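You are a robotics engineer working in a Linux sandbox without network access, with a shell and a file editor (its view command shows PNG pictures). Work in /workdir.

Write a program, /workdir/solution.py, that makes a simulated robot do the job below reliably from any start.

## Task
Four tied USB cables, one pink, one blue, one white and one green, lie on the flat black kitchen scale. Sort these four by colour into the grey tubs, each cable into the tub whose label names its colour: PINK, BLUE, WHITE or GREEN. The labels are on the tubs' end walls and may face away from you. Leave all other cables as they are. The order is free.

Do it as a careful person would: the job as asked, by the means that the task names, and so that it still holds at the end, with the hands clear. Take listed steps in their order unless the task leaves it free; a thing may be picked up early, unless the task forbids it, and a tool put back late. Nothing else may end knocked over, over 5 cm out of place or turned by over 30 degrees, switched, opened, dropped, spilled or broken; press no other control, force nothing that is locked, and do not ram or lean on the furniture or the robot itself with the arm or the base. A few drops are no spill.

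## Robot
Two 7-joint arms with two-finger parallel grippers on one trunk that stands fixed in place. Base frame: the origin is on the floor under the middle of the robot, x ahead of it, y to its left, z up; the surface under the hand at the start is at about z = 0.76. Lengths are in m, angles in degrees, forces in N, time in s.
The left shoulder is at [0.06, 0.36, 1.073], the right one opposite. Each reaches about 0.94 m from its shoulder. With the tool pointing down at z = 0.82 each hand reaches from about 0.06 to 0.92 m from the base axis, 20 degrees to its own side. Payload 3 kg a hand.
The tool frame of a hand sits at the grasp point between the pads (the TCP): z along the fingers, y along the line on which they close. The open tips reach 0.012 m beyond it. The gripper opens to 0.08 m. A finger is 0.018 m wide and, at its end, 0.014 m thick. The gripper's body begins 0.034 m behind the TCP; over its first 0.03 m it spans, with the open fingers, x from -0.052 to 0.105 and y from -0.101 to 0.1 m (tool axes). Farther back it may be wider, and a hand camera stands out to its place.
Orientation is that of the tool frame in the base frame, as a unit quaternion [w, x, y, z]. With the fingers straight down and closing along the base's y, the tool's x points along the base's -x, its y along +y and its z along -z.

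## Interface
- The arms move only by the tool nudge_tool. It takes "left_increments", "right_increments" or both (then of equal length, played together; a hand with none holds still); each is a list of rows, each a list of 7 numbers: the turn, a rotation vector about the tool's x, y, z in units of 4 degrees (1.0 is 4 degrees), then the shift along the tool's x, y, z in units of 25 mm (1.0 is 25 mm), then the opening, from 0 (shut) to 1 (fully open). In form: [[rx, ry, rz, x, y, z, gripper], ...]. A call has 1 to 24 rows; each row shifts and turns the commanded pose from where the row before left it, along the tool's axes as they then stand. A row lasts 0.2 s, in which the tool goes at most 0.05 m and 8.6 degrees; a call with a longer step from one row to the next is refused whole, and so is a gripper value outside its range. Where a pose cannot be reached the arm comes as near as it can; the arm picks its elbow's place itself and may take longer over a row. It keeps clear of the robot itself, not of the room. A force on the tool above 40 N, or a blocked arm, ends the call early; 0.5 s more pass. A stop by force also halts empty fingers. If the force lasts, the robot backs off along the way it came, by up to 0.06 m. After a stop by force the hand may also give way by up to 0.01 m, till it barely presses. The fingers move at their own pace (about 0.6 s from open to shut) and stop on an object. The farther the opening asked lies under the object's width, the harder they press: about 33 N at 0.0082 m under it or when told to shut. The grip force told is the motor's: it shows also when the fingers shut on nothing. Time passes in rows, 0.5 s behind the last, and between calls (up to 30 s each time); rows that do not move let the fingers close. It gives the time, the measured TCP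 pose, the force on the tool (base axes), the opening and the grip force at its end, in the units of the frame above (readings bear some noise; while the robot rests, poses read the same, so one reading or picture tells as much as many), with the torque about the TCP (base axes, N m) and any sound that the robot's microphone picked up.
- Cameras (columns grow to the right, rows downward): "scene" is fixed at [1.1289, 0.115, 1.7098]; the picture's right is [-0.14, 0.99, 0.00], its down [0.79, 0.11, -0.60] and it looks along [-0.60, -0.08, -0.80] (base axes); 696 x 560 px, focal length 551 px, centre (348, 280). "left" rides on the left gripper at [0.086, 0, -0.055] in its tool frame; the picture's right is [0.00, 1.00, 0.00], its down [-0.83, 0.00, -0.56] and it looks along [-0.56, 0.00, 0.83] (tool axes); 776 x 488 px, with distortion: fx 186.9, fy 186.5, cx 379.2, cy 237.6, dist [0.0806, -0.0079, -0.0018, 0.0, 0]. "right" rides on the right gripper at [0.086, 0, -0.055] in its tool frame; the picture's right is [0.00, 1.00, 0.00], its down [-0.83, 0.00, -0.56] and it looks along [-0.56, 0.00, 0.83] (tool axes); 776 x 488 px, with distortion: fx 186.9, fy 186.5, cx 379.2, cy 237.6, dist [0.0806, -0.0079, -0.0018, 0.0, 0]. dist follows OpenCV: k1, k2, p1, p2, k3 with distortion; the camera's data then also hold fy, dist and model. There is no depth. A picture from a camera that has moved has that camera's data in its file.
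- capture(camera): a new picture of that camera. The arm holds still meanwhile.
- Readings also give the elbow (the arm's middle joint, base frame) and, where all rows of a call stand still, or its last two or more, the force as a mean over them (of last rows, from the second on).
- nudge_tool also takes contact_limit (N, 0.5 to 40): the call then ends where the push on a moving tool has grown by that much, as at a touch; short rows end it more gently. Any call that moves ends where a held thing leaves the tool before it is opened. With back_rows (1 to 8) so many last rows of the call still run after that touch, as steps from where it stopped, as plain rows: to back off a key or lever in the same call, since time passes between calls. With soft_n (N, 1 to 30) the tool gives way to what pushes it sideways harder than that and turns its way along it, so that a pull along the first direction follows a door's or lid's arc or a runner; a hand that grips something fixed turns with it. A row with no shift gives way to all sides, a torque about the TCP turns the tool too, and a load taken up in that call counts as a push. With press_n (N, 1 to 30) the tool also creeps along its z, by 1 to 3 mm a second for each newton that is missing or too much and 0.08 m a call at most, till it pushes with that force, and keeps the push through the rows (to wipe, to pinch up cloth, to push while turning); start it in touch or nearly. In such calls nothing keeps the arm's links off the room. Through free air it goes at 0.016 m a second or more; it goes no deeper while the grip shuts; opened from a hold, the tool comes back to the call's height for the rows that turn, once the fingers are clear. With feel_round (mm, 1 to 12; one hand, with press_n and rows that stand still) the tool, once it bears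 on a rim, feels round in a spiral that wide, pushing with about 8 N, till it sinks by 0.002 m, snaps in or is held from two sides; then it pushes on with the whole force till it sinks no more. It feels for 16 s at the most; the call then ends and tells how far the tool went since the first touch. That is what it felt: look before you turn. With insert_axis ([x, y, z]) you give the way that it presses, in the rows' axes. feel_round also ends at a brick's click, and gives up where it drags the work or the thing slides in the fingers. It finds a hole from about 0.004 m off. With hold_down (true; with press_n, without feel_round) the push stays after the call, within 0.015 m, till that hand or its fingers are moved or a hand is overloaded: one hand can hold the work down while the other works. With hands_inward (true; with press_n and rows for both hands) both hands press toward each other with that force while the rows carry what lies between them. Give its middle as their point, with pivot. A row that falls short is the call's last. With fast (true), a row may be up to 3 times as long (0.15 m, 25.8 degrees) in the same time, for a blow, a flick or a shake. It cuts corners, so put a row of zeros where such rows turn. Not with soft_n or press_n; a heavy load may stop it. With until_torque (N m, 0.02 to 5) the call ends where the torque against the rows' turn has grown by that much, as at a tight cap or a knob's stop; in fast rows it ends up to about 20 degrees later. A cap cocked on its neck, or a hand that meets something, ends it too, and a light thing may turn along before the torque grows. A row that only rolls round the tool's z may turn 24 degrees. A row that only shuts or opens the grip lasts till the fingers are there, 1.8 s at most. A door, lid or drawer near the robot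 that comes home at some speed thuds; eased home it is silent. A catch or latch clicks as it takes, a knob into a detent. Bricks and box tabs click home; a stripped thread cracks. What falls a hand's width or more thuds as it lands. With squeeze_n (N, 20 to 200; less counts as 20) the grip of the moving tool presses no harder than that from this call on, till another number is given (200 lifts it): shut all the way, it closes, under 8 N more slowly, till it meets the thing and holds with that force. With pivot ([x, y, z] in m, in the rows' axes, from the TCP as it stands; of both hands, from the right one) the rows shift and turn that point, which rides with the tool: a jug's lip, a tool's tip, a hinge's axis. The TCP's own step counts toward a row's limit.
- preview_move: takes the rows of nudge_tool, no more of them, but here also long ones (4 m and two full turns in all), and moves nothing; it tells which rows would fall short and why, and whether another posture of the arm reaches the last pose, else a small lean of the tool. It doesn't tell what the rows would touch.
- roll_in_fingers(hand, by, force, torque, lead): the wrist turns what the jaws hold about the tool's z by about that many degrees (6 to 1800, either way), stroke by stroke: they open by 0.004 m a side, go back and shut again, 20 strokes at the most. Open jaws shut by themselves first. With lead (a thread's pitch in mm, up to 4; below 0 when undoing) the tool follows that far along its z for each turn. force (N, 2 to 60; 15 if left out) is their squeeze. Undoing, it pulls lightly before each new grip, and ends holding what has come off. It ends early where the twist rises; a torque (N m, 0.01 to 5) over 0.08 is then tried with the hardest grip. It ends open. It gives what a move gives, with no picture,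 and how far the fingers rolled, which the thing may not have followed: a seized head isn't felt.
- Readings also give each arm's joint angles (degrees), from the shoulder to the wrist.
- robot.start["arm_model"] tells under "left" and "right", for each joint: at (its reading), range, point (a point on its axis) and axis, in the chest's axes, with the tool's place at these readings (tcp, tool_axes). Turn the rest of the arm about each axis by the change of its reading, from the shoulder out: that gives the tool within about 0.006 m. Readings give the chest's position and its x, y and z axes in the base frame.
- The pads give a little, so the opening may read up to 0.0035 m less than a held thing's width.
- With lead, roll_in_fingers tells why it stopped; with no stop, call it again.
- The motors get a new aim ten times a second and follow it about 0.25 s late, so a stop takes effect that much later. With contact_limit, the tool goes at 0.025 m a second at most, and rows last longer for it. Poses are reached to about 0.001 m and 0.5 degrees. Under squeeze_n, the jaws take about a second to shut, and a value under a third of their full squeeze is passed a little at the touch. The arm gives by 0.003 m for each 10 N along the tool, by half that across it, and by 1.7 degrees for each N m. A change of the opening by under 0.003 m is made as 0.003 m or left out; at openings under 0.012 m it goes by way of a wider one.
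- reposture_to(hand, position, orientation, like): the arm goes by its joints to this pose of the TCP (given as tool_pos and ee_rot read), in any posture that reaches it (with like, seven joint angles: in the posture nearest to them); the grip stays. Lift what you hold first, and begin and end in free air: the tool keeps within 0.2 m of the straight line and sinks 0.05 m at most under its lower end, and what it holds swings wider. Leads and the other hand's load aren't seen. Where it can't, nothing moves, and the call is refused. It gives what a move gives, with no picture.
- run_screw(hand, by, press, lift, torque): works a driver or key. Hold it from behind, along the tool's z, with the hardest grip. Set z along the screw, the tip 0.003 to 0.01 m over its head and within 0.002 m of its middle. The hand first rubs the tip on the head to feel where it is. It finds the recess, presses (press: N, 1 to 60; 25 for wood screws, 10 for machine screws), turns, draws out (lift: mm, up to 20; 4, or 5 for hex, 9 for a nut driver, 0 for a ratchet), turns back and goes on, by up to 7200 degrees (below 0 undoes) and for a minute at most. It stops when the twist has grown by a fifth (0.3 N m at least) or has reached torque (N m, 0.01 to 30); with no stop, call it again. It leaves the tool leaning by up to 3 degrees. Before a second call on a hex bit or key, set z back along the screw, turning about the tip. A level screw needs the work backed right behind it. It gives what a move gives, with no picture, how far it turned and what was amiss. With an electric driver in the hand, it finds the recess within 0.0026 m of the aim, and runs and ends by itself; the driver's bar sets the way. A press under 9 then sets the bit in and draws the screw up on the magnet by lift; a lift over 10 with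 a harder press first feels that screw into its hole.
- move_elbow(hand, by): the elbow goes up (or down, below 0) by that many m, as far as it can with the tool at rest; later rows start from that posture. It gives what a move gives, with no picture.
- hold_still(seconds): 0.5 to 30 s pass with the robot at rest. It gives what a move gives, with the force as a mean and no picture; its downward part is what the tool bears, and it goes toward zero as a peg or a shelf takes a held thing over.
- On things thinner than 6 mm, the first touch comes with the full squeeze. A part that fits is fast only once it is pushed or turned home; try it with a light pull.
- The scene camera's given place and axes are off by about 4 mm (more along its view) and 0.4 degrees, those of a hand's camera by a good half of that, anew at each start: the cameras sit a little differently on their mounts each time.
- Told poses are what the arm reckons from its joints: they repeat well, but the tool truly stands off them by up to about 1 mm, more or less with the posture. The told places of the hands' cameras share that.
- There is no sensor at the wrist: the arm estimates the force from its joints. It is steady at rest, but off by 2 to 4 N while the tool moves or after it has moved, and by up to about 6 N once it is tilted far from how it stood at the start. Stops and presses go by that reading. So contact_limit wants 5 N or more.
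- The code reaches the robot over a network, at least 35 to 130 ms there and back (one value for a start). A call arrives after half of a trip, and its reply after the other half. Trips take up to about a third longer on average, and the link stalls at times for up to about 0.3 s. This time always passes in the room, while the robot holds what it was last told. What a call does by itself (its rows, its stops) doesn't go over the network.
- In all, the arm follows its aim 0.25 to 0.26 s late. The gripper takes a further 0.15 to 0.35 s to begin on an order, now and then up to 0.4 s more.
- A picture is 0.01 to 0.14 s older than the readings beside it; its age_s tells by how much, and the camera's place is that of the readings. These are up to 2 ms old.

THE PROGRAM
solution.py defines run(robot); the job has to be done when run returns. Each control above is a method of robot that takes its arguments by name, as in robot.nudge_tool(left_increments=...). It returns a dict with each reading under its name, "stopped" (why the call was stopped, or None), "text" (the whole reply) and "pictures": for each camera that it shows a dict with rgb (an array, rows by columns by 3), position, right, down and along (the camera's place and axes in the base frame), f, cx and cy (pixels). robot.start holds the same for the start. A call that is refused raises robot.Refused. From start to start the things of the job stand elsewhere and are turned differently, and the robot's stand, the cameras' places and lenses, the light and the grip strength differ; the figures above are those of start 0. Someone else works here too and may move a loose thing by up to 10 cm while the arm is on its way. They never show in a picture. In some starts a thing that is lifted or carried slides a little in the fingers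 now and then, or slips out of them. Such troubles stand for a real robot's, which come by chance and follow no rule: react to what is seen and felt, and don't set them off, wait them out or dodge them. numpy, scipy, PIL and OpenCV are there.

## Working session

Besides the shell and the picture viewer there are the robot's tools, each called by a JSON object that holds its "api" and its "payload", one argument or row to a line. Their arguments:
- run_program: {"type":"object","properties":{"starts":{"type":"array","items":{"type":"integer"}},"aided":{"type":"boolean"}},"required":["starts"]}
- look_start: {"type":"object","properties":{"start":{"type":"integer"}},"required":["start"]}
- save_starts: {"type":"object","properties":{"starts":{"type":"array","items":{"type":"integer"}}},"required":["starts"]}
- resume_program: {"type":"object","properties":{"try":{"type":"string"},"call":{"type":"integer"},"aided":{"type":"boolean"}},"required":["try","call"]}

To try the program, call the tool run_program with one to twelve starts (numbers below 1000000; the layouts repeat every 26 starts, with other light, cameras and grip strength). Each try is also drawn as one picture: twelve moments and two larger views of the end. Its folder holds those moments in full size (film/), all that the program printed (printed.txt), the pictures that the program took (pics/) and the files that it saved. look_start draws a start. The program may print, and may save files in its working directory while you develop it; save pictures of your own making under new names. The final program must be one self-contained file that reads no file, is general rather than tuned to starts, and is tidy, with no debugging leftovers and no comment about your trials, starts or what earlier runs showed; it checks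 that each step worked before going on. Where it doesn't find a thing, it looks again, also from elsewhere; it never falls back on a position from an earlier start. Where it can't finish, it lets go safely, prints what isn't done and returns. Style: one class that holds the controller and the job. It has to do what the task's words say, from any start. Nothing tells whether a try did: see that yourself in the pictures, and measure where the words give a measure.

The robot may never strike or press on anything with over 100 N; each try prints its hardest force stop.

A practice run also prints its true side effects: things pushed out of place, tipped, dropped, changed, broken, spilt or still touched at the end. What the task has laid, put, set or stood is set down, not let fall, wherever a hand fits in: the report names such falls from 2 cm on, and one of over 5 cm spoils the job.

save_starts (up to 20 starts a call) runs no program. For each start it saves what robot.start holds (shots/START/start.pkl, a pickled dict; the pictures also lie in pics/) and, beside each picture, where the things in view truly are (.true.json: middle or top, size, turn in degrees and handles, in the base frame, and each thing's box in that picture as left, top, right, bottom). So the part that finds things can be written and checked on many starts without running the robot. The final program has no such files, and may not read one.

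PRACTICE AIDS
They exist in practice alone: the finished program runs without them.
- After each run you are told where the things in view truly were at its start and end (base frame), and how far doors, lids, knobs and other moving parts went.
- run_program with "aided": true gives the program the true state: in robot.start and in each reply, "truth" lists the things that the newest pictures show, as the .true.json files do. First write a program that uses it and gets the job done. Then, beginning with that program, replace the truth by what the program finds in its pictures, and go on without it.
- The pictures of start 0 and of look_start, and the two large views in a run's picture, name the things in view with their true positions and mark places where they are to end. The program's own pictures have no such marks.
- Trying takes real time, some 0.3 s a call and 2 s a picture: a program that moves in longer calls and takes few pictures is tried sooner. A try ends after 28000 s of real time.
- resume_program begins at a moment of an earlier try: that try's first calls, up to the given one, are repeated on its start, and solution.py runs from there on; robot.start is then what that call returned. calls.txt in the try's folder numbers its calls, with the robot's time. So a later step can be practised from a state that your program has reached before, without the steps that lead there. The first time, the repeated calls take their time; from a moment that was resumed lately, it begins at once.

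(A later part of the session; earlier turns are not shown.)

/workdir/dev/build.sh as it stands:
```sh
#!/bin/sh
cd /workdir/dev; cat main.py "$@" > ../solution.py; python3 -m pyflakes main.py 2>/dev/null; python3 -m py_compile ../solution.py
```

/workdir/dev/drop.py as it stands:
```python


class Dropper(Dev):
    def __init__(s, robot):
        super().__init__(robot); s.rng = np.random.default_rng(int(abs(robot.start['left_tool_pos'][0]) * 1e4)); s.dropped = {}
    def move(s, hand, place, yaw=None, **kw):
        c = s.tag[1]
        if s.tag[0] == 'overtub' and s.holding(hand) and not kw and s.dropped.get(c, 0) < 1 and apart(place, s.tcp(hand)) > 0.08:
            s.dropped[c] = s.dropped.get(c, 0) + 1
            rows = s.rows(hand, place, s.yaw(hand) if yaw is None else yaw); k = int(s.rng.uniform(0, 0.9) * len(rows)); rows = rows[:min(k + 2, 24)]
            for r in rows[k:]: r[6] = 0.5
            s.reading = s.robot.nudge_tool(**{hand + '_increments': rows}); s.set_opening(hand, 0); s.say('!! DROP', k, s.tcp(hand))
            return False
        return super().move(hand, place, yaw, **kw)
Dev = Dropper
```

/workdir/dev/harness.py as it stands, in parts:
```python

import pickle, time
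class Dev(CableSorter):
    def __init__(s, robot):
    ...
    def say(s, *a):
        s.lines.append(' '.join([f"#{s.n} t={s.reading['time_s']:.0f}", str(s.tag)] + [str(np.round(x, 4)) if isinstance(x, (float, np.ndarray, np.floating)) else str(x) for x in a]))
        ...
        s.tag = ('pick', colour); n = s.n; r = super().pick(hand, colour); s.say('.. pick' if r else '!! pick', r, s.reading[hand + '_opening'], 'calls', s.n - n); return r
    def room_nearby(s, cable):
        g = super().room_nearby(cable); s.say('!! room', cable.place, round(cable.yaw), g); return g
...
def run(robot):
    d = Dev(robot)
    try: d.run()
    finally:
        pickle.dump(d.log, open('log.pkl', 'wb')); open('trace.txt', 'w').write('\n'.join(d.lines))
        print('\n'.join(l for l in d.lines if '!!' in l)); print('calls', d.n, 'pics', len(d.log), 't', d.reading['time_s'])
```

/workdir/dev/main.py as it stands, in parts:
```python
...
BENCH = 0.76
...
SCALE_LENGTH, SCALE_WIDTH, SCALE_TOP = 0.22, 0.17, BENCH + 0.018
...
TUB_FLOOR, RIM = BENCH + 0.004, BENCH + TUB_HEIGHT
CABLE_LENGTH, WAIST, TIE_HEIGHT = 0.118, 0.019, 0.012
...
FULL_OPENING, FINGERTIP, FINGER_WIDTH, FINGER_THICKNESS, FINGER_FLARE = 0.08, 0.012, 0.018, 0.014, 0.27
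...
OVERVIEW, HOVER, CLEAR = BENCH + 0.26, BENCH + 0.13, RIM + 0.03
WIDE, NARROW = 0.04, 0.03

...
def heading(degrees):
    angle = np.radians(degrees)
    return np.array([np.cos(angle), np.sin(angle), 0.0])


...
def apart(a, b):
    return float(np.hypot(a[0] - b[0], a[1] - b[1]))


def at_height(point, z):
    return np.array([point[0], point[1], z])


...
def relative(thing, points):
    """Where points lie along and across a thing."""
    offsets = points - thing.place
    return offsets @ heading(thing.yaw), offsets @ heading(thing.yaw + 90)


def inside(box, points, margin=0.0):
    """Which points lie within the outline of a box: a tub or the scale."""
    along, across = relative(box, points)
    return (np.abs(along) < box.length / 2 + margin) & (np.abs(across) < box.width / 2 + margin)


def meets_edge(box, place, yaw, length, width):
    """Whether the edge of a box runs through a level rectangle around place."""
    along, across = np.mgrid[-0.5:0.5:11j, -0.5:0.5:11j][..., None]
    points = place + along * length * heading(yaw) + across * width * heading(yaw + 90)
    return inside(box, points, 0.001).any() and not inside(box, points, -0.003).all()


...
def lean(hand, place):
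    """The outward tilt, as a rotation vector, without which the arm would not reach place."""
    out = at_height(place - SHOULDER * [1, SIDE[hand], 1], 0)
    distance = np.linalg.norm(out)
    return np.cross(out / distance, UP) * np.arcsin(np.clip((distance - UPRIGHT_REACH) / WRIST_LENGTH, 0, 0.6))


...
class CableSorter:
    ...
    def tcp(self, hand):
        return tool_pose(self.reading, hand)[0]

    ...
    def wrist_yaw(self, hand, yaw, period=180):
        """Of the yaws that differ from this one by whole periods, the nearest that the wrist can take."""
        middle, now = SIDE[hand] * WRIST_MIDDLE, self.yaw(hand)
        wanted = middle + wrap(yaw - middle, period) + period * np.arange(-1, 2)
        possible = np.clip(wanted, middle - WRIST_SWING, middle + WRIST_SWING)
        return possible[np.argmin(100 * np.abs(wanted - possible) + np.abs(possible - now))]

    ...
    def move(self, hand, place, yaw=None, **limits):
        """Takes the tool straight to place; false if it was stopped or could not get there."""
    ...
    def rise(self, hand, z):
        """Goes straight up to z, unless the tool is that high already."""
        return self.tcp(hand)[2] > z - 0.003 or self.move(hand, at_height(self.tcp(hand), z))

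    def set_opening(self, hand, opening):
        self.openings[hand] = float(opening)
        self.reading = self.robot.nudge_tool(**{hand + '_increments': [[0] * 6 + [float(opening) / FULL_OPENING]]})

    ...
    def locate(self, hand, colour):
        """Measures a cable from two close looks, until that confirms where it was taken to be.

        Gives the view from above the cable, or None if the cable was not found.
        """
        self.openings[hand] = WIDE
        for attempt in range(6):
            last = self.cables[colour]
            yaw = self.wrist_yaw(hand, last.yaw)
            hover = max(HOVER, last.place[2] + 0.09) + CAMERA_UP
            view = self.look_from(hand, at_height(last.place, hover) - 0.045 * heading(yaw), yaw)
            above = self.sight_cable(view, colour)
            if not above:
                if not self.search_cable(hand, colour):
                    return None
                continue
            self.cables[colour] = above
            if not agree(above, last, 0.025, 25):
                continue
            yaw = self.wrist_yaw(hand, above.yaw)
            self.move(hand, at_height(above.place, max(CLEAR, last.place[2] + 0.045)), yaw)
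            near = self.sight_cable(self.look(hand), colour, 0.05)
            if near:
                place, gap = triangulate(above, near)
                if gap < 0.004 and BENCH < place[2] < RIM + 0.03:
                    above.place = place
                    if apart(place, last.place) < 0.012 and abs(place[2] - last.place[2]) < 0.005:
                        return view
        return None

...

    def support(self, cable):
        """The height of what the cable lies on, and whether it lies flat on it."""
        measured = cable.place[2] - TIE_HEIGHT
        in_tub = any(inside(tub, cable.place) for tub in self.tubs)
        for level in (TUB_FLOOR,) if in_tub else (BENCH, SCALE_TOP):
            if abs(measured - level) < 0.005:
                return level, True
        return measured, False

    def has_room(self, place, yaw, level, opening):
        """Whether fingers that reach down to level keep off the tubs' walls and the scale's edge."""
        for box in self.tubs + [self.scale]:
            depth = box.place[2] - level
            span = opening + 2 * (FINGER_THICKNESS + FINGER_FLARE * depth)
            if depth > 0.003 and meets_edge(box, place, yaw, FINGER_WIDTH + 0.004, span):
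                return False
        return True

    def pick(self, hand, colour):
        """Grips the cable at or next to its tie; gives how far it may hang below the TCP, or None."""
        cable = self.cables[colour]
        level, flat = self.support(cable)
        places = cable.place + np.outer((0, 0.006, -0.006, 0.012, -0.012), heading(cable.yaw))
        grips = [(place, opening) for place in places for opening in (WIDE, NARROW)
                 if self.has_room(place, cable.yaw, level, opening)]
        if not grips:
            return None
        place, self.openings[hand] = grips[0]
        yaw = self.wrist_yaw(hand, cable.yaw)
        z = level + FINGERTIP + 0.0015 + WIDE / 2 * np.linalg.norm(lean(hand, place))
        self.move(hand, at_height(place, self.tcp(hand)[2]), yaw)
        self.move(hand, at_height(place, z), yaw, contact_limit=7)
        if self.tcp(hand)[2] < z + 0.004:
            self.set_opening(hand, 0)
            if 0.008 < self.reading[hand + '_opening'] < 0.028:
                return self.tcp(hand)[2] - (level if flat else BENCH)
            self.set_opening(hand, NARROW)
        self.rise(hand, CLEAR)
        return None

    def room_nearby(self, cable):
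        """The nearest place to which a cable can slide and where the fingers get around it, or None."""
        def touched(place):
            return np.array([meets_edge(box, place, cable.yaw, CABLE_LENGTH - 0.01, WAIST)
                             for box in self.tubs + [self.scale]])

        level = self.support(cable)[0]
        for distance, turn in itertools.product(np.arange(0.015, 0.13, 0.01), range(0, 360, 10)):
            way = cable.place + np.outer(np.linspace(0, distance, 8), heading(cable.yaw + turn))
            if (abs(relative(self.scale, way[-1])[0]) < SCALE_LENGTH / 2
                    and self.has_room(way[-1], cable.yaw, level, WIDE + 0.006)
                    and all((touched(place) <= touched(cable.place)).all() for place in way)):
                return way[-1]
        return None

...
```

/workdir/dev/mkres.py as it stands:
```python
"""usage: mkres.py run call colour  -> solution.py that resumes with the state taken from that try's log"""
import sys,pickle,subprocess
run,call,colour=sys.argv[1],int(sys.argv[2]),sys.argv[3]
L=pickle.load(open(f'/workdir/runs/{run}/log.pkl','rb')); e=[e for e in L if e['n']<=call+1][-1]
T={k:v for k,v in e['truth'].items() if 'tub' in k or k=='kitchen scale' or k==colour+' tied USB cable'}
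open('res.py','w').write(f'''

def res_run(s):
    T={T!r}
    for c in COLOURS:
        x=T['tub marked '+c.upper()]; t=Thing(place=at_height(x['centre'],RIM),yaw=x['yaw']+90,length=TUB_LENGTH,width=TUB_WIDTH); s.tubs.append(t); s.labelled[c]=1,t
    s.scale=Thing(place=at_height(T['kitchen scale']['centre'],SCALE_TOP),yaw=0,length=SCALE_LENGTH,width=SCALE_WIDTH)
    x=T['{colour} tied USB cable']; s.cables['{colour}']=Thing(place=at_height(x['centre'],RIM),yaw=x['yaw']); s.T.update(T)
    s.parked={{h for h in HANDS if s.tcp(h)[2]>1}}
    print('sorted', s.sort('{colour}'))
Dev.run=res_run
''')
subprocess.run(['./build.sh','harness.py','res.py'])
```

View /workdir/runs/014_start7/film.png

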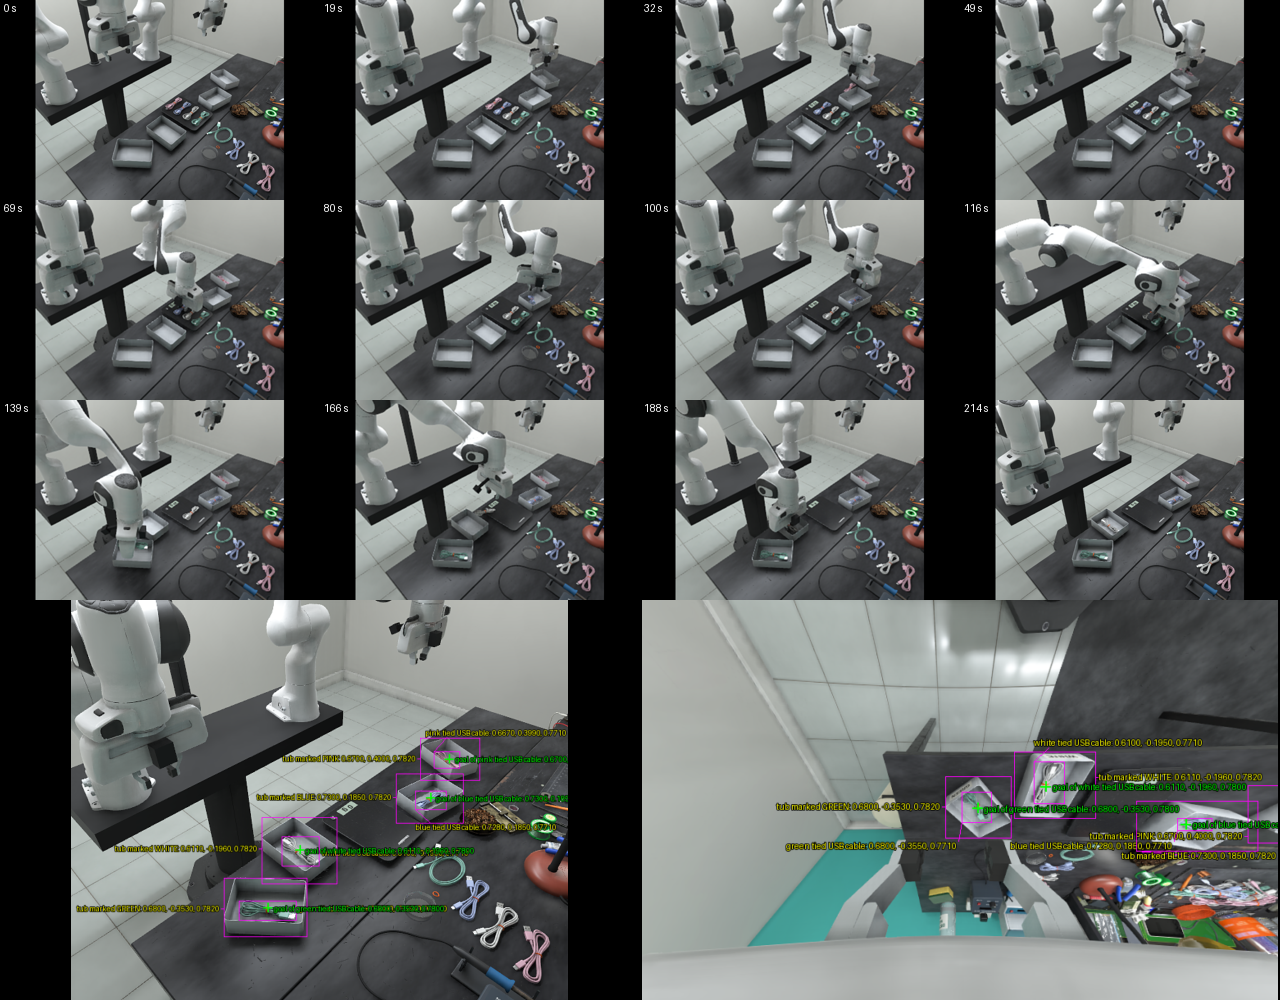

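```bash
cd /workdir/dev; python3 - <<'E'
s=open('main.py').read()
s=s.replace("WIDE, NARROW = 0.04, 0.03","WIDE, NARROW, TIGHT = 0.04, 0.03, 0.024")
s=s.replace("        for attempt in range(6):\n            last = self.cables[colour]","        for _ in range(6):\n            last = self.cables[colour]")
old=s[s.index('    def support('):s.index('    def room_nearby(')]
new='''    def support(self, cable):
        """The height of the cable's underside at its tie, and whether the cable lies flat."""
        measured, floor = cable.place[2] - TIE_HEIGHT, BENCH
        if any(inside(tub, cable.place) for tub in self.tubs):
            floor = TUB_FLOOR
        elif inside(self.scale, cable.place) and measured > BENCH + 0.007:
            floor = SCALE_TOP
        return (floor, True) if measured < floor + 0.005 else (measured, False)

    def has_room(self, place, yaw, level, opening, flare=FINGER_FLARE):
        """Whether fingers that reach down to level keep off the tubs' walls and the scale's edge."""
        for box in self.tubs + [self.scale]:
            depth = box.place[2] - level
            span = opening + 2 * (FINGER_THICKNESS + flare * depth)
            if depth > 0.003 and meets_edge(box, place, yaw, FINGER_WIDTH + 0.004, span):
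                return False
        return True

    def choose_grip(self, cable, level):
        """A place at or next to the tie and an opening with room for the fingers, or at least their tips; or None."""
        for shift, opening in itertools.product((0, 0.006, -0.006, 0.012, -0.012), (WIDE, NARROW)):
            place = cable.place + shift * heading(cable.yaw)
            if self.has_room(place, cable.yaw, level, opening):
                return place, opening
        return (cable.place, TIGHT) if self.has_room(cable.place, cable.yaw, level, TIGHT, flare=0) else None

    def pick(self, hand, colour):
        """Grips the cable at its waist; gives how far it may hang below the TCP, or None."""
        cable = self.cables[colour]
        level, flat = self.support(cable)
        grip = self.choose_grip(cable, level)
        if not grip:
            return None
        place, opening = grip
        self.openings[hand], yaw = opening, self.wrist_yaw(hand, cable.yaw)
        z = level + FINGERTIP + 0.0015 + WIDE / 2 * np.linalg.norm(lean(hand, place))
        self.move(hand, at_height(place, self.tcp(hand)[2]), yaw)
        self.move(hand, at_height(place, z), yaw, contact_limit=7)
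        if self.tcp(hand)[2] < z + 0.004:
            self.set_opening(hand, 0)
            if 0.008 < self.reading[hand + '_opening'] < 0.028:
                return self.tcp(hand)[2] - (level if flat else BENCH)
            self.set_opening(hand, opening)
        self.rise(hand, CLEAR)
        return None

'''
s=s.replace(old,new)
s=s.replace('''        """The nearest place to which a cable can slide and where the fingers get around it, or None."""''','''        """The nearest place to which a cable can slide and where the fingers get around it, or None.

        It keeps to the strip in which the scale stands, off the bench's edge and the things behind.
        """''')
s=s.replace("            if (abs(relative(self.scale, way[-1])[0]) < SCALE_LENGTH / 2\n","            if (-SCALE_LENGTH / 2 < way[-1][0] - self.scale.place[0] < SCALE_LENGTH / 2 + 0.04\n")
open('main.py','w').write(s)
E
sed -n '107p' ../runs/014_start0/calls.txt; sed -n '21p' ../runs/014_start6/calls.txt; python3 mkres.py 014_start0 107 green
```

```text
107 129.3 s nudge_tool
21 30.8 s nudge_tool
```

{"api": "resume_program", "payload": {
  "try": "014_start0",
  "call": 107,
  "aided": true
}}

```text
start 0: the program ran to its end; ended at 170 s after 34 calls; force stops 0; side effects: none; picture: runs/015_start0/film.png
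truly, at the start (base frame, m): pink tied USB cable middle [0.545, 0.001, 0.786], turned -90.0 degrees; tub marked PINK middle [0.652, 0.415, 0.782], turned 59.0 degrees; blue tied USB cable middle [0.6, 0.0, 0.785], turned -90.0 degrees; tub marked BLUE middle [0.65, 0.234, 0.782], turned 176.0 degrees; white tied USB cable middle [0.656, 0.001, 0.785], turned -90.0 degrees; tub marked WHITE middle [0.665, -0.202, 0.782], turned -106.0 degrees; green tied USB cable middle [0.711, 0.0, 0.785], turned -90.0 degrees; tub marked GREEN middle [0.617, -0.366, 0.782], turned 5.0 degrees; kitchen scale tare button middle [0.544, -0.055, 0.779], slid to -0.0 (shut 0.0, open 0.002); kitchen scale middle [0.63, 0.0, 0.769], turned -90.0 degrees; copper wool tip cleaner middle [0.82, 0.193, 0.776], turned -90.0 degrees; holder jaw middle [0.854, 0.267, 0.776], slid to -0.0 (shut 0.0, open 0.03); circuit board holder middle [0.855, 0.267, 0.769], turned -112.0 degrees; lamp shade middle [1.025, 0.288, 0.984], turned to -0.0 degrees (shut -25.0, open 35.0); rosin dish middle [0.862, 0.323, 0.763], turned -90.0 degrees
truly, at the end (base frame, m): pink tied USB cable middle [0.653, 0.417, 0.771], turned -32.0 degrees; tub marked PINK middle [0.652, 0.415, 0.782], turned 59.0 degrees; blue tied USB cable middle [0.649, 0.237, 0.771], turned -94.0 degrees; tub marked BLUE middle [0.651, 0.236, 0.782], turned 176.0 degrees; white tied USB cable middle [0.657, 0.0, 0.785], turned -93.0 degrees; tub marked WHITE middle [0.665, -0.202, 0.782], turned -106.0 degrees; green tied USB cable middle [0.614, -0.368, 0.771], turned -83.0 degrees; tub marked GREEN middle [0.617, -0.366, 0.782], turned 5.0 degrees; soldering iron cord middle [0.895, -0.269, 0.768]; kitchen scale tare button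 middle [0.544, -0.055, 0.779], slid to -0.0 (shut 0.0, open 0.002); glass dipping dish middle [0.85, -0.135, 0.77], turned -90.0 degrees; kitchen scale middle [0.63, 0.0, 0.769], turned -90.0 degrees; green small USB plug middle [0.787, -0.034, 0.764], turned -122.0 degrees; loose orange rubber ring middle [0.857, -0.076, 0.761]; blue small USB plug middle [0.904, -0.075, 0.764], turned -112.0 degrees; green untied USB cable middle [0.839, 0.0, 0.764]
truly, parts that move: kitchen scale tare button slides from 0 (shut) to 2 (open) mm: -0 at the start, -0 to -0 on the way, -0 at the end; holder jaw slides from 0 (shut) to 30 (open) mm: -0 at the start, -0 to -0 on the way, -0 at the end; lamp shade turns from -25 (shut) to 35 (open) degrees: -0 at the start, -0 to -0 on the way, -0 at the end
sorted True
#8 t=134 ('locate', 'green') !! locate True 4 [ 0.72   -0.1113  0.7713] -175 ([0.721, -0.11, 0.767], -175.0, 0)
#8 t=134 ('pick', 'green') !! pick None 0.04 calls 0
#8 t=134 ('slide', 'green') !! room [ 0.72   -0.1113  0.7713] -175 [ 0.7608 -0.1303  0.7713]
#17 t=148 ('locate', 'green') !! tub tub marked WHITE False 0.0 0.0
calls 34 pics 10 t 170.2
```

```bash
cd /workdir/dev; python3 mkres.py 014_start6 21 pink
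```

```text
(no output)
```

{"api": "resume_program", "payload": {
  "try": "014_start6",
  "call": 21,
  "aided": true
}}

```text
start 6: the program ran to its end; ended at 69 s after 32 calls; force stops 0; side effects: none; picture: runs/016_start6/film.png
truly, at the start (base frame, m): pink tied USB cable middle [0.595, 0.001, 0.786], turned -90.0 degrees; tub marked PINK middle [0.712, 0.411, 0.782], turned 61.0 degrees; blue tied USB cable middle [0.65, 0.0, 0.785], turned -90.0 degrees; tub marked BLUE middle [0.683, 0.222, 0.782], turned 16.0 degrees; white tied USB cable middle [0.706, 0.001, 0.785], turned -90.0 degrees; tub marked WHITE middle [0.7, -0.18, 0.782], turned -90.0 degrees; green tied USB cable middle [0.761, 0.0, 0.785], turned -90.0 degrees; tub marked GREEN middle [0.709, -0.343, 0.782], turned 61.0 degrees; kitchen scale tare button middle [0.594, -0.055, 0.779], slid to -0.0 (shut 0.0, open 0.002); kitchen scale middle [0.68, 0.0, 0.769], turned -90.0 degrees
truly, at the end (base frame, m): pink tied USB cable middle [0.71, 0.41, 0.771], turned -31.0 degrees; tub marked PINK middle [0.713, 0.411, 0.782], turned 61.0 degrees; blue tied USB cable middle [0.65, 0.0, 0.785], turned -90.0 degrees; tub marked BLUE middle [0.683, 0.223, 0.782], turned 16.0 degrees; white tied USB cable middle [0.706, 0.001, 0.785], turned -90.0 degrees; tub marked WHITE middle [0.7, -0.18, 0.782], turned -90.0 degrees; green tied USB cable middle [0.761, 0.0, 0.785], turned -90.0 degrees; tub marked GREEN middle [0.709, -0.343, 0.782], turned 61.0 degrees; rosin dish middle [0.912, 0.323, 0.763], turned -90.0 degrees; holder jaw middle [0.904, 0.267, 0.776], slid to -0.0 (shut 0.0, open 0.03); circuit board holder middle [0.905, 0.267, 0.769], turned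 -112.0 degrees; copper wire spool middle [0.96, 0.414, 0.775], turned -90.0 degrees; copper wool tip cleaner middle [0.87, 0.193, 0.776], turned -90.0 degrees; blue small USB plug middle [0.999, 0.449, 0.769], turned -126.0 degrees; blue wide USB plug middle [0.997, 0.517, 0.793], turned 128.0 degrees; paste pot lid middle [1.001, 0.316, 0.784], turned -90.0 degrees
truly, parts that move: kitchen scale tare button slides from 0 (shut) to 2 (open) mm: -0 at the start, -0 to -0 on the way, -0 at the end; holder jaw slides from 0 (shut) to 30 (open) mm: -0 at the start, -0 to -0 on the way, -0 at the end
sorted True
#8 t=36 ('locate', 'pink') !! locate True 4 [0.7019 0.2455 0.7966] -83 ([0.699, 0.248, 0.791], -81.0, 22)
#8 t=36 ('pick', 'pink') !! pick None 0.04 calls 0
#8 t=36 ('slide', 'pink') !! room [0.7019 0.2455 0.7966] -83 [0.6789 0.2552 0.7966]
calls 32 pics 10 t 68.8
```

```bash
cd /workdir/dev; python3 - <<'E'
s=open('harness.py').read()
s=s.replace('''    def room_nearby(s''','''    def choose_grip(s, cable, level):
        g = super().choose_grip(cable, level)
        if not g or g[1] != WIDE or apart(g[0], cable.place) > .001: s.say('!! grip', g and (round(apart(g[0], cable.place), 3), g[1]))
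        return g
    def room_nearby(s''')
s=s.replace("print('\\n'.join(l for l in d.lines if '!!' in l))","print('\\n'.join(l for l in d.lines if '!!' in l and not any(k in l for k in QUIET)))").replace("import pickle, time","import pickle, time\nQUIET = ()")
open('harness.py','w').write(s)
s=open('drop.py').read()
if 'QUIET' not in s: open('drop.py','w').write(s+"QUIET = ('!! DROP', '!! over', '!! tub')\n")
E
./build.sh harness.py drop.py
```

```text
(no output)
```

{"api": "run_program", "payload": {
  "starts": [8,9,10,12,14,19],
  "aided": true
}}

```text
start 8: the program ran to its end; ended at 356 s after 297 calls; force stops 1, the hardest at 40 N; side effects: tub green was pushed out of place; tub white was pushed out of place; picture: runs/017_start8/film.png
truly, at the start (base frame, m): pink tied USB cable middle [0.545, 0.001, 0.786], turned -90.0 degrees; tub marked PINK middle [0.644, 0.308, 0.782], turned 46.0 degrees; blue tied USB cable middle [0.6, 0.0, 0.785], turned -90.0 degrees; tub marked BLUE middle [0.66, 0.152, 0.782], turned -91.0 degrees; white tied USB cable middle [0.656, 0.001, 0.785], turned -90.0 degrees; tub marked WHITE middle [0.65, -0.18, 0.782], turned -90.0 degrees; green tied USB cable middle [0.711, 0.0, 0.785], turned -90.0 degrees; tub marked GREEN middle [0.658, -0.347, 0.782], turned 117.0 degrees; kitchen scale tare button middle [0.544, -0.055, 0.779], slid to -0.0 (shut 0.0, open 0.002); kitchen scale middle [0.63, 0.0, 0.769], turned -90.0 degrees; green small USB plug middle [0.787, -0.034, 0.764], turned -122.0 degrees; copper wool tip cleaner middle [0.82, 0.193, 0.776], turned -90.0 degrees; glass dipping dish middle [0.85, -0.135, 0.77], turned -90.0 degrees; holder jaw middle [0.854, 0.267, 0.776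], slid to -0.0 (shut 0.0, open 0.03); circuit board holder middle [0.855, 0.267, 0.769], turned -112.0 degrees; green wide USB plug middle [0.791, 0.045, 0.763], turned 114.0 degrees
truly, at the end (base frame, m): pink tied USB cable middle [0.64, 0.307, 0.771], turned -44.0 degrees; tub marked PINK middle [0.644, 0.308, 0.782], turned 46.0 degrees; blue tied USB cable middle [0.66, 0.153, 0.771], turned 180.0 degrees; tub marked BLUE middle [0.66, 0.152, 0.782], turned -91.0 degrees; white tied USB cable middle [0.646, -0.125, 0.767], turned -166.0 degrees; tub marked WHITE middle [0.606, -0.446, 0.782], turned -136.0 degrees; green tied USB cable middle [0.63, -0.445, 0.771], turned 141.0 degrees; tub marked GREEN middle [0.539, -0.529, 0.782], turned 44.0 degrees
truly, parts that move: kitchen scale tare button slides from 0 (shut) to 2 (open) mm: -0 at the start, -0 to -0 on the way, -0 at the end; holder jaw slides from 0 (shut) to 30 (open) mm: -0 at the start, -0 to -0 on the way, -0 at the end; soldering heat dial turns from 0 (shut) to 270 (open) degrees: 0 at the start, 0 to 0 on the way, 0 at the end; soldering station switch turns from -12 (shut) to 12 (open) degrees: -12 at the start, -12 to -12 on the way, -12 at the end
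b', 'green') !! moved tub marked WHITE [0.676, -0.306, 0.782] -120.0 [0.683, -0.412, 0.782] -130.0
#114 t=158 ('overtub', 'green') !! moved tub marked GREEN [0.64, -0.434, 0.782] 85.0 [0.613, -0.494, 0.782] 52.0
#119 t=163 ('overtub', 'green') !! moved tub marked WHITE [0.685, -0.414, 0.782] -130.0 [0.686, -0.49, 0.782] -170.0
#119 t=163 ('overtub', 'green') !! moved tub marked GREEN [0.613, -0.494, 0.782] 52.0 [0.568, -0.516, 0.782] 23.0
#124 t=171 ('overtub', 'green') !! moved tub marked WHITE [0.686, -0.491, 0.782] -170.0 [0.605, -0.446, 0.782] -136.0
#124 t=171 ('overtub', 'green') !! moved tub marked GREEN [0.568, -0.516, 0.782] 23.0 [0.539, -0.529, 0.782] 44.0
#146 t=194 ('locate', 'green') !! locate True 4 [ 0.6262 -0.4456  0.779 ] 141 ([0.63, -0.445, 0.771], 141.0, 0)
#153 t=204 ('pick', 'white') !! pick None 0.04 calls 3
#153 t=204 ('slide', 'white') !! room [ 6.598e-01 -6.000e-04  7.905e-01] -90 [ 0.6599 -0.0156  0.7905]
#164 t=220 ('pick', 'white') !! pick None 0.04 calls 3
#164 t=220 ('slide', 'white') !! room [ 0.6608 -0.0163  0.7908] -90 [ 0.6722 -0.026   0.7908]
#189 t=248 ('locate', 'white') !! locate True 5 [ 0.6442 -0.1236  0.7729] -166 ([0.646, -0.125, 0.767], -166.0, 180)
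#193 t=250 ('pick', 'white') !! grip None
#193 t=250 ('pick', 'white') !! pick None 0.04 calls 0
#193 t=250 ('slide', 'white') !! room [ 0.6434 -0.1242  0.774 ] -166 [ 0.7379 -0.1342  0.774 ]
#197 t=253 ('pick', 'white') !! grip None
#197 t=253 ('pick', 'white') !! pick None 0.04 calls 0
#197 t=253 ('slide', 'white') !! room [ 0.6436 -0.1236  0.7735] -165 [ 0.7382 -0.1325  0.7735]
#201 t=255 ('pick', 'white') !! grip None
#201 t=255 ('pick', 'white') !! pick None 0.04 calls 0
#201 t=255 ('slide', 'white') !! room [ 0.643  -0.1236  0.7748] -165 [ 0.7376 -0.132   0.7748]
#228 t=284 ('locate', 'blue') !! locate True 3 [0.6522 0.1441 0.8026] -115 ([0.647, 0.143, 0.794], -115.0, 24)
#283 t=345 ('pick', 'white') !! grip None
#283 t=345 ('pick', 'white') !! pick None 0.04 calls 0
#283 t=345 ('slide', 'white') !! room [ 0.6443 -0.1235  0.7725] -166 [ 0.7388 -0.1332  0.7725]
#287 t=347 ('pick', 'white') !! grip None
#287 t=347 ('pick', 'white') !! pick None 0.04 calls 0
#287 t=347 ('slide', 'white') !! room [ 0.6445 -0.1235  0.772 ] -165 [ 0.739  -0.1324  0.772 ]
#291 t=350 ('pick', 'white') !! grip None
#291 t=350 ('pick', 'white') !! pick None 0.04 calls 0
#291 t=350 ('slide', 'white') !! room [ 0.6443 -0.1235  0.7725] -166 [ 0.7388 -0.1328  0.7725]
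calls 297 pics 89 t 356.4

start 9: the program ran to its end; ended at 215 s after 173 calls; force stops 0; side effects: none; picture: runs/017_start9/film.png
truly, at the start (base frame, m): pink tied USB cable middle [0.545, 0.051, 0.786], turned -90.0 degrees; tub marked PINK middle [0.674, 0.437, 0.782], turned -164.0 degrees; blue tied USB cable middle [0.6, 0.05, 0.785], turned -90.0 degrees; tub marked BLUE middle [0.661, 0.237, 0.782], turned -176.0 degrees; white tied USB cable middle [0.656, 0.051, 0.785], turned -90.0 degrees; tub marked WHITE middle [0.65, -0.13, 0.782], turned -90.0 degrees; green tied USB cable middle [0.711, 0.051, 0.785], turned -90.0 degrees; tub marked GREEN middle [0.644, -0.302, 0.782], turned -136.0 degrees; kitchen scale tare button middle [0.544, -0.005, 0.779], slid to -0.0 (shut 0.0, open 0.002); kitchen scale middle [0.63, 0.05, 0.769], turned -90.0 degrees; green small USB plug middle [0.787, 0.016, 0.764], turned -122.0 degrees; glass dipping dish middle [0.85, -0.085, 0.77], turned -90.0 degrees; copper wool tip cleaner middle [0.82, 0.243, 0.776], turned -90.0 degrees
truly, at the end (base frame, m): pink tied USB cable middle [0.671, 0.437, 0.771], turned -73.0 degrees; tub marked PINK middle [0.674, 0.437, 0.782], turned -164.0 degrees; blue tied USB cable middle [0.657, 0.239, 0.771], turned -86.0 degrees; tub marked BLUE middle [0.661, 0.237, 0.782], turned -176.0 degrees; white tied USB cable middle [0.652, -0.131, 0.771], turned 176.0 degrees; tub marked WHITE middle [0.65, -0.13, 0.782], turned -90.0 degrees; green tied USB cable middle [0.643, -0.301, 0.771], turned -47.0 degrees; tub marked GREEN middle [0.644, -0.302, 0.782], turned -136.0 degrees
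truly, parts that move: kitchen scale tare button slides from 0 (shut) to 2 (open) mm: -0 at the start, -0 to -0 on the way, -0 at the end; holder jaw slides from 0 (shut) to 30 (open) mm: -0 at the start, -0 to -0 on the way, -0 at the end; soldering station switch turns from -12 (shut) to 12 (open) degrees: -12 at the start, -12 to -12 on the way, -12 at the end; soldering heat dial turns from 0 (shut) to 270 (open) degrees: 0 at the start, 0 to 0 on the way, 0 at the end
Done: each of the four cables lies in its tub.
#16 t=27 ('locate', 'pink') !! search True [0.5453 0.2165 0.805 ]
#24 t=35 ('locate', 'pink') !! locate True 6 [0.5421 0.2136 0.7729] -78 ([0.539, 0.212, 0.767], -78.0, 0)
#58 t=74 ('locate', 'blue') !! locate True 3 [0.635  0.106  0.8037] -108 ([0.632, 0.107, 0.798], -108.0, 14)
#96 t=126 ('locate', 'green') !! locate True 4 [ 0.63   -0.2819  0.7967] -75 ([0.631, -0.28, 0.792], -75.0, 157)
#133 t=168 ('locate', 'white') !! locate True 4 [ 0.6472 -0.13    0.8175] -94 ([0.644, -0.129, 0.812], -94.0, 0)
calls 173 pics 51 t 214.7

start 10: the program ran to its end; ended at 192 s after 182 calls; force stops 0; side effects: none; picture: runs/017_start10/film.png
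truly, at the start (base frame, m): pink tied USB cable middle [0.545, 0.001, 0.786], turned -90.0 degrees; tub marked PINK middle [0.621, 0.361, 0.782], turned -136.0 degrees; blue tied USB cable middle [0.6, 0.0, 0.785], turned -90.0 degrees; tub marked BLUE middle [0.65, 0.18, 0.782], turned -90.0 degrees; white tied USB cable middle [0.656, 0.001, 0.785], turned -90.0 degrees; tub marked WHITE middle [0.65, -0.18, 0.782], turned -90.0 degrees; green tied USB cable middle [0.711, 0.0, 0.785], turned -90.0 degrees; tub marked GREEN middle [0.645, -0.367, 0.782], turned -163.0 degrees; kitchen scale tare button middle [0.544, -0.055, 0.779], slid to -0.0 (shut 0.0, open 0.002); kitchen scale middle [0.63, 0.0, 0.769], turned -90.0 degrees; copper wool tip cleaner middle [0.82, 0.193, 0.776], turned -90.0 degrees; holder jaw middle [0.854, 0.267, 0.776], slid to -0.0 (shut 0.0, open 0.03); circuit board holder middle [0.855, 0.267, 0.769], turned -112.0 degrees; lamp shade middle [1.025, 0.288, 0.984], turned to -0.0 degrees (shut -25.0, open 35.0); rosin dish middle [0.862, 0.323, 0.763], turned -90.0 degrees
truly, at the end (base frame, m): pink tied USB cable middle [0.594, 0.284, 0.779], turned -32.0 degrees; tub marked PINK middle [0.622, 0.363, 0.782], turned -136.0 degrees; blue tied USB cable middle [0.649, 0.178, 0.771], turned 1.0 degrees; tub marked BLUE middle [0.65, 0.179, 0.782], turned -90.0 degrees; white tied USB cable middle [0.648, -0.184, 0.771], turned -1.0 degrees; tub marked WHITE middle [0.65, -0.181, 0.782], turned -90.0 degrees; green tied USB cable middle [0.644, -0.339, 0.771], turned -81.0 degrees; tub marked GREEN middle [0.631, -0.352, 0.782], turned -163.0 degrees
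truly, parts that move: kitchen scale tare button slides from 0 (shut) to 2 (open) mm: -0 at the start, -0 to -0 on the way, -0 at the end; holder jaw slides from 0 (shut) to 30 (open) mm: -0 at the start, -0 to -0 on the way, -0 at the end; lamp shade turns from -25 (shut) to 35 (open) degrees: -0 at the start, -0 to -0 on the way, -0 at the end
Not done: the pink cable is not seen lying in its tub.
#37 t=41 ('locate', 'pink') !! locate False 11 [0.5887 0.2871 0.805 ] 148 ([0.594, 0.284, 0.779], -32.0, 90)
#56 t=60 ('locate', 'blue') !! locate True 4 [0.6473 0.1754 0.7997] -85 ([0.644, 0.173, 0.793], -85.0, 24)
#94 t=106 ('locate', 'green') !! locate True 4 [ 0.6636 -0.3432  0.7975] -81 ([0.661, -0.341, 0.792], -81.0, 22)
#94 t=106 ('pick', 'green') !! grip None
#94 t=106 ('pick', 'green') !! pick None 0.0399 calls 0
#94 t=106 ('slide', 'green') !! room [ 0.6636 -0.3432  0.7975] -81 [ 0.6402 -0.3344  0.7975]
#101 t=117 ('locate', 'green') !! moved tub marked GREEN [0.645, -0.367, 0.782] -163.0 [0.631, -0.352, 0.782] -163.0
#107 t=121 ('locate', 'green') !! locate True 4 [ 0.6472 -0.3385  0.7761] -81 ([0.644, -0.339, 0.771], -81.0, 0)
#126 t=140 ('locate', 'white') !! locate True 4 [ 0.655 -0.178  0.797] -74 ([0.652, -0.176, 0.792], -73.0, 24)
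#180 t=189 ('locate', 'pink') !! locate False 12 [0.5887 0.2865 0.805 ] 146 ([0.594, 0.284, 0.779], -32.0, 90)
calls 182 pics 62 t 191.5

start 12: the program ran to its end; ended at 208 s after 176 calls; force stops 0; side effects: none; picture: runs/017_start12/film.png
truly, at the start (base frame, m): pink tied USB cable middle [0.495, -0.049, 0.786], turned -90.0 degrees; tub marked PINK middle [0.601, 0.338, 0.782], turned 52.0 degrees; blue tied USB cable middle [0.55, -0.05, 0.785], turned -90.0 degrees; tub marked BLUE middle [0.6, 0.13, 0.782], turned -90.0 degrees; white tied USB cable middle [0.606, -0.049, 0.785], turned -90.0 degrees; tub marked WHITE middle [0.6, -0.23, 0.782], turned -90.0 degrees; green tied USB cable middle [0.67, -0.072, 0.785], turned 83.0 degrees; tub marked GREEN middle [0.589, -0.397, 0.782], turned -111.0 degrees; kitchen scale tare button middle [0.494, -0.105, 0.779], slid to -0.0 (shut 0.0, open 0.002); kitchen scale middle [0.58, -0.05, 0.769], turned -90.0 degrees; copper wool tip cleaner middle [0.77, 0.143, 0.776], turned -90.0 degrees; glass dipping dish middle [0.8, -0.185, 0.77], turned -90.0 degrees; green small USB plug middle [0.737, -0.084, 0.764], turned -122.0 degrees; holder jaw middle [0.804, 0.217, 0.776], slid to -0.0 (shut 0.0, open 0.03); circuit board holder middle [0.805, 0.217, 0.769], turned -112.0 degrees; green wide USB plug middle [0.741, -0.005, 0.763], turned 114.0 degrees
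truly, at the end (base frame, m): pink tied USB cable middle [0.6, 0.338, 0.771], turned -38.0 degrees; tub marked PINK middle [0.603, 0.34, 0.782], turned 52.0 degrees; blue tied USB cable middle [0.599, 0.126, 0.771], turned 0.0 degrees; tub marked BLUE middle [0.6, 0.13, 0.782], turned -90.0 degrees; white tied USB cable middle [0.536, -0.214, 0.771], turned 178.0 degrees; tub marked WHITE middle [0.537, -0.216, 0.782], turned -90.0 degrees; green tied USB cable middle [0.584, -0.406, 0.771], turned -173.0 degrees; tub marked GREEN middle [0.589, -0.398, 0.782], turned -110.0 degrees; kitchen scale tare button middle [0.494, -0.105, 0.779], slid to -0.0 (shut 0.0, open 0.002); rosin dish middle [0.811, 0.273, 0.763], turned -90.0 degrees
truly, parts that move: kitchen scale tare button slides from 0 (shut) to 2 (open) mm: -0 at the start, -0 to -0 on the way, -0 at the end; holder jaw slides from 0 (shut) to 30 (open) mm: -0 at the start, -0 to -0 on the way, -0 at the end
Done: each of the four cables lies in its tub.
#22 t=28 ('locate', 'pink') !! locate True 5 [0.5177 0.0172 0.7913] -89 ([0.515, 0.019, 0.785], -89.0, 0)
#60 t=70 ('locate', 'blue') !! locate True 5 [ 0.5602 -0.028   0.7909] -91 ([0.557, -0.026, 0.785], -91.0, 0)
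#63 t=74 ('pick', 'blue') !! pick None 0.04 calls 3
#63 t=74 ('slide', 'blue') !! room [ 0.5602 -0.028   0.7909] -91 [ 0.56   -0.043   0.7909]
#115 t=143 ('locate', 'green') !! locate True 5 [ 0.5819 -0.4053  0.7775] -174 ([0.584, -0.406, 0.771], -173.0, 180)
#117 t=147 ('locate', 'white') !! moved tub marked WHITE [0.6, -0.23, 0.782] -90.0 [0.537, -0.216, 0.782] -90.0
#136 t=163 ('locate', 'white') !! locate True 5 [ 0.6082 -0.0906  0.7897] -91 ([0.605, -0.089, 0.785], -91.0, 0)
calls 176 pics 52 t 208.0

start 14: the program ran to its end; ended at 272 s after 210 calls; force stops 0; side effects: none; picture: runs/017_start14/film.png
truly, at the start (base frame, m): pink tied USB cable middle [0.595, -0.049, 0.786], turned -90.0 degrees; tub marked PINK middle [0.735, 0.262, 0.782], turned -172.0 degrees; blue tied USB cable middle [0.65, -0.05, 0.785], turned -90.0 degrees; tub marked BLUE middle [0.683, 0.107, 0.782], turned 84.0 degrees; white tied USB cable middle [0.703, -0.025, 0.785], turned 91.0 degrees; tub marked WHITE middle [0.74, -0.233, 0.782], turned -85.0 degrees; green tied USB cable middle [0.761, -0.05, 0.785], turned -90.0 degrees; tub marked GREEN middle [0.739, -0.419, 0.782], turned -141.0 degrees; kitchen scale tare button middle [0.594, -0.105, 0.779], slid to -0.0 (shut 0.0, open 0.002); copper wool tip cleaner middle [0.87, 0.143, 0.776], turned -90.0 degrees; kitchen scale middle [0.68, -0.05, 0.769], turned -90.0 degrees; holder jaw middle [0.904, 0.217, 0.776], slid to -0.0 (shut 0.0, open 0.03); circuit board holder middle [0.905, 0.217, 0.769], turned -112.0 degrees
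truly, at the end (base frame, m): pink tied USB cable middle [0.744, 0.127, 0.806], turned -89.0 degrees; tub marked PINK middle [0.735, 0.262, 0.782], turned -172.0 degrees; blue tied USB cable middle [0.676, 0.116, 0.771], turned 176.0 degrees; tub marked BLUE middle [0.683, 0.109, 0.782], turned 85.0 degrees; white tied USB cable middle [0.738, -0.235, 0.771], turned 4.0 degrees; tub marked WHITE middle [0.74, -0.233, 0.782], turned -85.0 degrees; green tied USB cable middle [0.739, -0.421, 0.771], turned -49.0 degrees; tub marked GREEN middle [0.739, -0.419, 0.782], turned -141.0 degrees; kitchen scale tare button middle [0.594, -0.105, 0.779], slid to -0.0 (shut 0.0, open 0.002)
truly, parts that move: kitchen scale tare button slides from 0 (shut) to 2 (open) mm: -0 at the start, -0 to -0 on the way, -0 at the end; holder jaw slides from 0 (shut) to 30 (open) mm: -0 at the start, -0 to -0 on the way, -0 at the end; soldering station switch turns from -12 (shut) to 12 (open) degrees: -12 at the start, -12 to -12 on the way, -12 at the end; soldering heat dial turns from 0 (shut) to 270 (open) degrees: 0 at the start, 0 to 0 on the way, 0 at the end
Not done: the pink cable is not seen lying in its tub.
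#20 t=34 ('locate', 'pink') !! search True [0.6983 0.1151 0.805 ]
#24 t=41 ('locate', 'pink') !! search True [0.6988 0.1157 0.805 ]
#28 t=48 ('locate', 'pink') !! search True [0.6987 0.1151 0.805 ]
#32 t=55 ('locate', 'pink') !! search True [0.6984 0.1151 0.805 ]
#36 t=62 ('locate', 'pink') !! search True [0.6983 0.1144 0.805 ]
#36 t=62 ('locate', 'pink') !! locate False 11 [0.6983 0.1144 0.805 ] -111 ([0.701, 0.117, 0.804], -108.0, 93)
#54 t=83 ('locate', 'blue') !! locate True 3 [ 0.6812 -0.0029  0.803 ] -106 ([0.679, 0.0, 0.798], -106.0, 14)
#80 t=113 ('locate', 'blue') !! locate True 6 [0.6612 0.0854 0.8008] -177 ([0.664, 0.088, 0.794], -177.0, 25)
#80 t=113 ('pick', 'blue') !! grip None
#80 t=113 ('pick', 'blue') !! pick None 0.0396 calls 0
#80 t=113 ('slide', 'blue') !! room [0.6612 0.0854 0.8008] -177 [0.6762 0.1054 0.8008]
#94 t=129 ('locate', 'blue') !! locate True 4 [0.6747 0.1126 0.7769] 176 ([0.676, 0.116, 0.771], 176.0, 0)
#118 t=158 ('locate', 'green') !! locate True 5 [ 0.7563 -0.1144  0.7931] -92 ([0.754, -0.114, 0.785], -92.0, 0)
#156 t=197 ('locate', 'white') !! locate True 5 [ 0.7083 -0.0609  0.7887] -93 ([0.71, -0.063, 0.785], 86.0, 0)
#193 t=241 ('locate', 'pink') !! search True [0.7435 0.1245 0.805 ]
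#197 t=248 ('locate', 'pink') !! search True [0.7439 0.1236 0.805 ]
#201 t=255 ('locate', 'pink') !! search True [0.7435 0.1237 0.805 ]
#205 t=262 ('locate', 'pink') !! search True [0.7438 0.1241 0.805 ]
#209 t=269 ('locate', 'pink') !! search True [0.7423 0.123  0.805 ]
#209 t=269 ('locate', 'pink') !! locate False 11 [0.7423 0.123  0.805 ] -91 ([0.744, 0.127, 0.806], -89.0, 88)
calls 210 pics 70 t 272.4

start 19: the program ran to its end; ended at 511 s after 466 calls; force stops 0; side effects: none; picture: runs/017_start19/film.png
truly, at the start (base frame, m): pink tied USB cable middle [0.545, 0.051, 0.786], turned -90.0 degrees; tub marked PINK middle [0.628, 0.407, 0.782], turned 179.0 degrees; blue tied USB cable middle [0.6, 0.05, 0.785], turned -90.0 degrees; tub marked BLUE middle [0.666, 0.22, 0.782], turned -87.0 degrees; white tied USB cable middle [0.656, 0.051, 0.785], turned -90.0 degrees; tub marked WHITE middle [0.696, -0.116, 0.782], turned 84.0 degrees; green tied USB cable middle [0.724, 0.069, 0.785], turned -88.0 degrees; tub marked GREEN middle [0.705, -0.272, 0.782], turned -108.0 degrees; kitchen scale tare button middle [0.544, -0.005, 0.779], slid to -0.0 (shut 0.0, open 0.002); kitchen scale middle [0.63, 0.05, 0.769], turned -90.0 degrees; copper wool tip cleaner middle [0.82, 0.243, 0.776], turned -90.0 degrees; green small USB plug middle [0.787, 0.016, 0.764], turned -122.0 degrees; glass dipping dish middle [0.85, -0.085, 0.77], turned -90.0 degrees; holder jaw middle [0.854, 0.318, 0.776], slid to -0.0 (shut 0.0, open 0.03); circuit board holder middle [0.855, 0.317, 0.769], turned -112.0 degrees; green wide USB plug middle [0.791, 0.095, 0.763], turned 114.0 degrees
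truly, at the end (base frame, m): pink tied USB cable middle [0.626, 0.41, 0.771], turned -92.0 degrees; tub marked PINK middle [0.628, 0.407, 0.782], turned 179.0 degrees; blue tied USB cable middle [0.668, 0.222, 0.771], turned -177.0 degrees; tub marked BLUE middle [0.666, 0.22, 0.782], turned -87.0 degrees; white tied USB cable middle [0.676, -0.114, 0.771], turned -56.0 degrees; tub marked WHITE middle [0.695, -0.116, 0.782], turned 84.0 degrees; green tied USB cable middle [0.703, -0.271, 0.784], turned -18.0 degrees; tub marked GREEN middle [0.705, -0.271, 0.782], turned -108.0 degrees
truly, parts that move: kitchen scale tare button slides from 0 (shut) to 2 (open) mm: -0 at the start, -0 to -0 on the way, -0 at the end; holder jaw slides from 0 (shut) to 30 (open) mm: -0 at the start, -0 to -0 on the way, -0 at the end
e 0.0401 calls 3
#28 t=38 ('slide', 'pink') !! room [0.5663 0.1156 0.7891] -92 [0.5658 0.1006 0.7891]
#40 t=54 ('pick', 'pink') !! pick None 0.0401 calls 3
#40 t=54 ('slide', 'pink') !! room [0.566  0.0998 0.7894] -92 [0.5654 0.0848 0.7894]
#55 t=73 ('pick', 'blue') !! pick None 0.0401 calls 3
#55 t=73 ('slide', 'blue') !! room [0.6046 0.0483 0.7888] -90 [0.6045 0.0333 0.7888]
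#67 t=89 ('pick', 'blue') !! pick None 0.0401 calls 3
#67 t=89 ('slide', 'blue') !! room [0.6032 0.0332 0.7899] -90 [0.6179 0.0305 0.7899]
#79 t=106 ('pick', 'blue') !! pick None 0.0401 calls 3
#79 t=106 ('slide', 'blue') !! room [0.6176 0.0313 0.7906] -91 [0.6323 0.0285 0.7906]
#111 t=152 ('locate', 'green') !! locate True 4 [ 0.6846 -0.2376  0.8117] -71 ([0.684, -0.233, 0.805], -74.0, 99)
#111 t=152 ('pick', 'green') !! grip (0.006, 0.03)
#132 t=174 ('locate', 'green') !! locate True 4 [ 0.7148 -0.2716  0.7925] 164 ([0.715, -0.273, 0.784], -15.0, 90)
#153 t=195 ('locate', 'green') !! locate True 4 [ 0.7066 -0.2684  0.7934] 161 ([0.706, -0.27, 0.784], -18.0, 90)
#161 t=204 ('pick', 'white') !! pick None 0.0405 calls 3
#161 t=204 ('slide', 'white') !! room [0.6627 0.0489 0.7908] -92 [0.6621 0.0339 0.7908]
#172 t=220 ('pick', 'white') !! pick None 0.0401 calls 3
#172 t=220 ('slide', 'white') !! room [0.6632 0.0332 0.7907] -92 [0.6771 0.0276 0.7907]
#198 t=248 ('locate', 'white') !! locate True 5 [ 0.6789 -0.1123  0.7759] -56 ([0.676, -0.114, 0.771], -56.0, 0)
#210 t=257 ('locate', 'green') !! locate True 4 [ 0.7061 -0.2683  0.7927] 161 ([0.706, -0.27, 0.784], -18.0, 90)
#231 t=278 ('locate', 'green') !! locate True 4 [ 0.7071 -0.2687  0.7938] 161 ([0.706, -0.27, 0.784], -18.0, 90)
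#252 t=300 ('locate', 'green') !! locate True 4 [ 0.7069 -0.2686  0.7939] 162 ([0.706, -0.27, 0.784], -18.0, 90)
#273 t=321 ('locate', 'green') !! locate True 4 [ 0.7065 -0.2684  0.7926] 162 ([0.706, -0.27, 0.784], -18.0, 90)
#296 t=348 ('locate', 'blue') !! locate True 5 [0.6385 0.0677 0.7887] -92 ([0.635, 0.07, 0.785], -92.0, 0)
#352 t=414 ('locate', 'green') !! locate True 4 [ 0.7038 -0.2698  0.794 ] 162 ([0.706, -0.27, 0.784], -18.0, 90)
#385 t=443 ('locate', 'green') !! locate True 10 [ 0.702  -0.2705  0.793 ] 160 ([0.704, -0.27, 0.784], -18.0, 90)
#422 t=473 ('locate', 'green') !! locate False 12 [ 0.7    -0.271   0.7945] 163 ([0.703, -0.271, 0.784], -18.0, 90)
#454 t=494 ('locate', 'green') !! locate False 12 [ 0.7001 -0.271   0.7945] 163 ([0.703, -0.271, 0.784], -18.0, 90)
calls 466 pics 144 t 510.6
```

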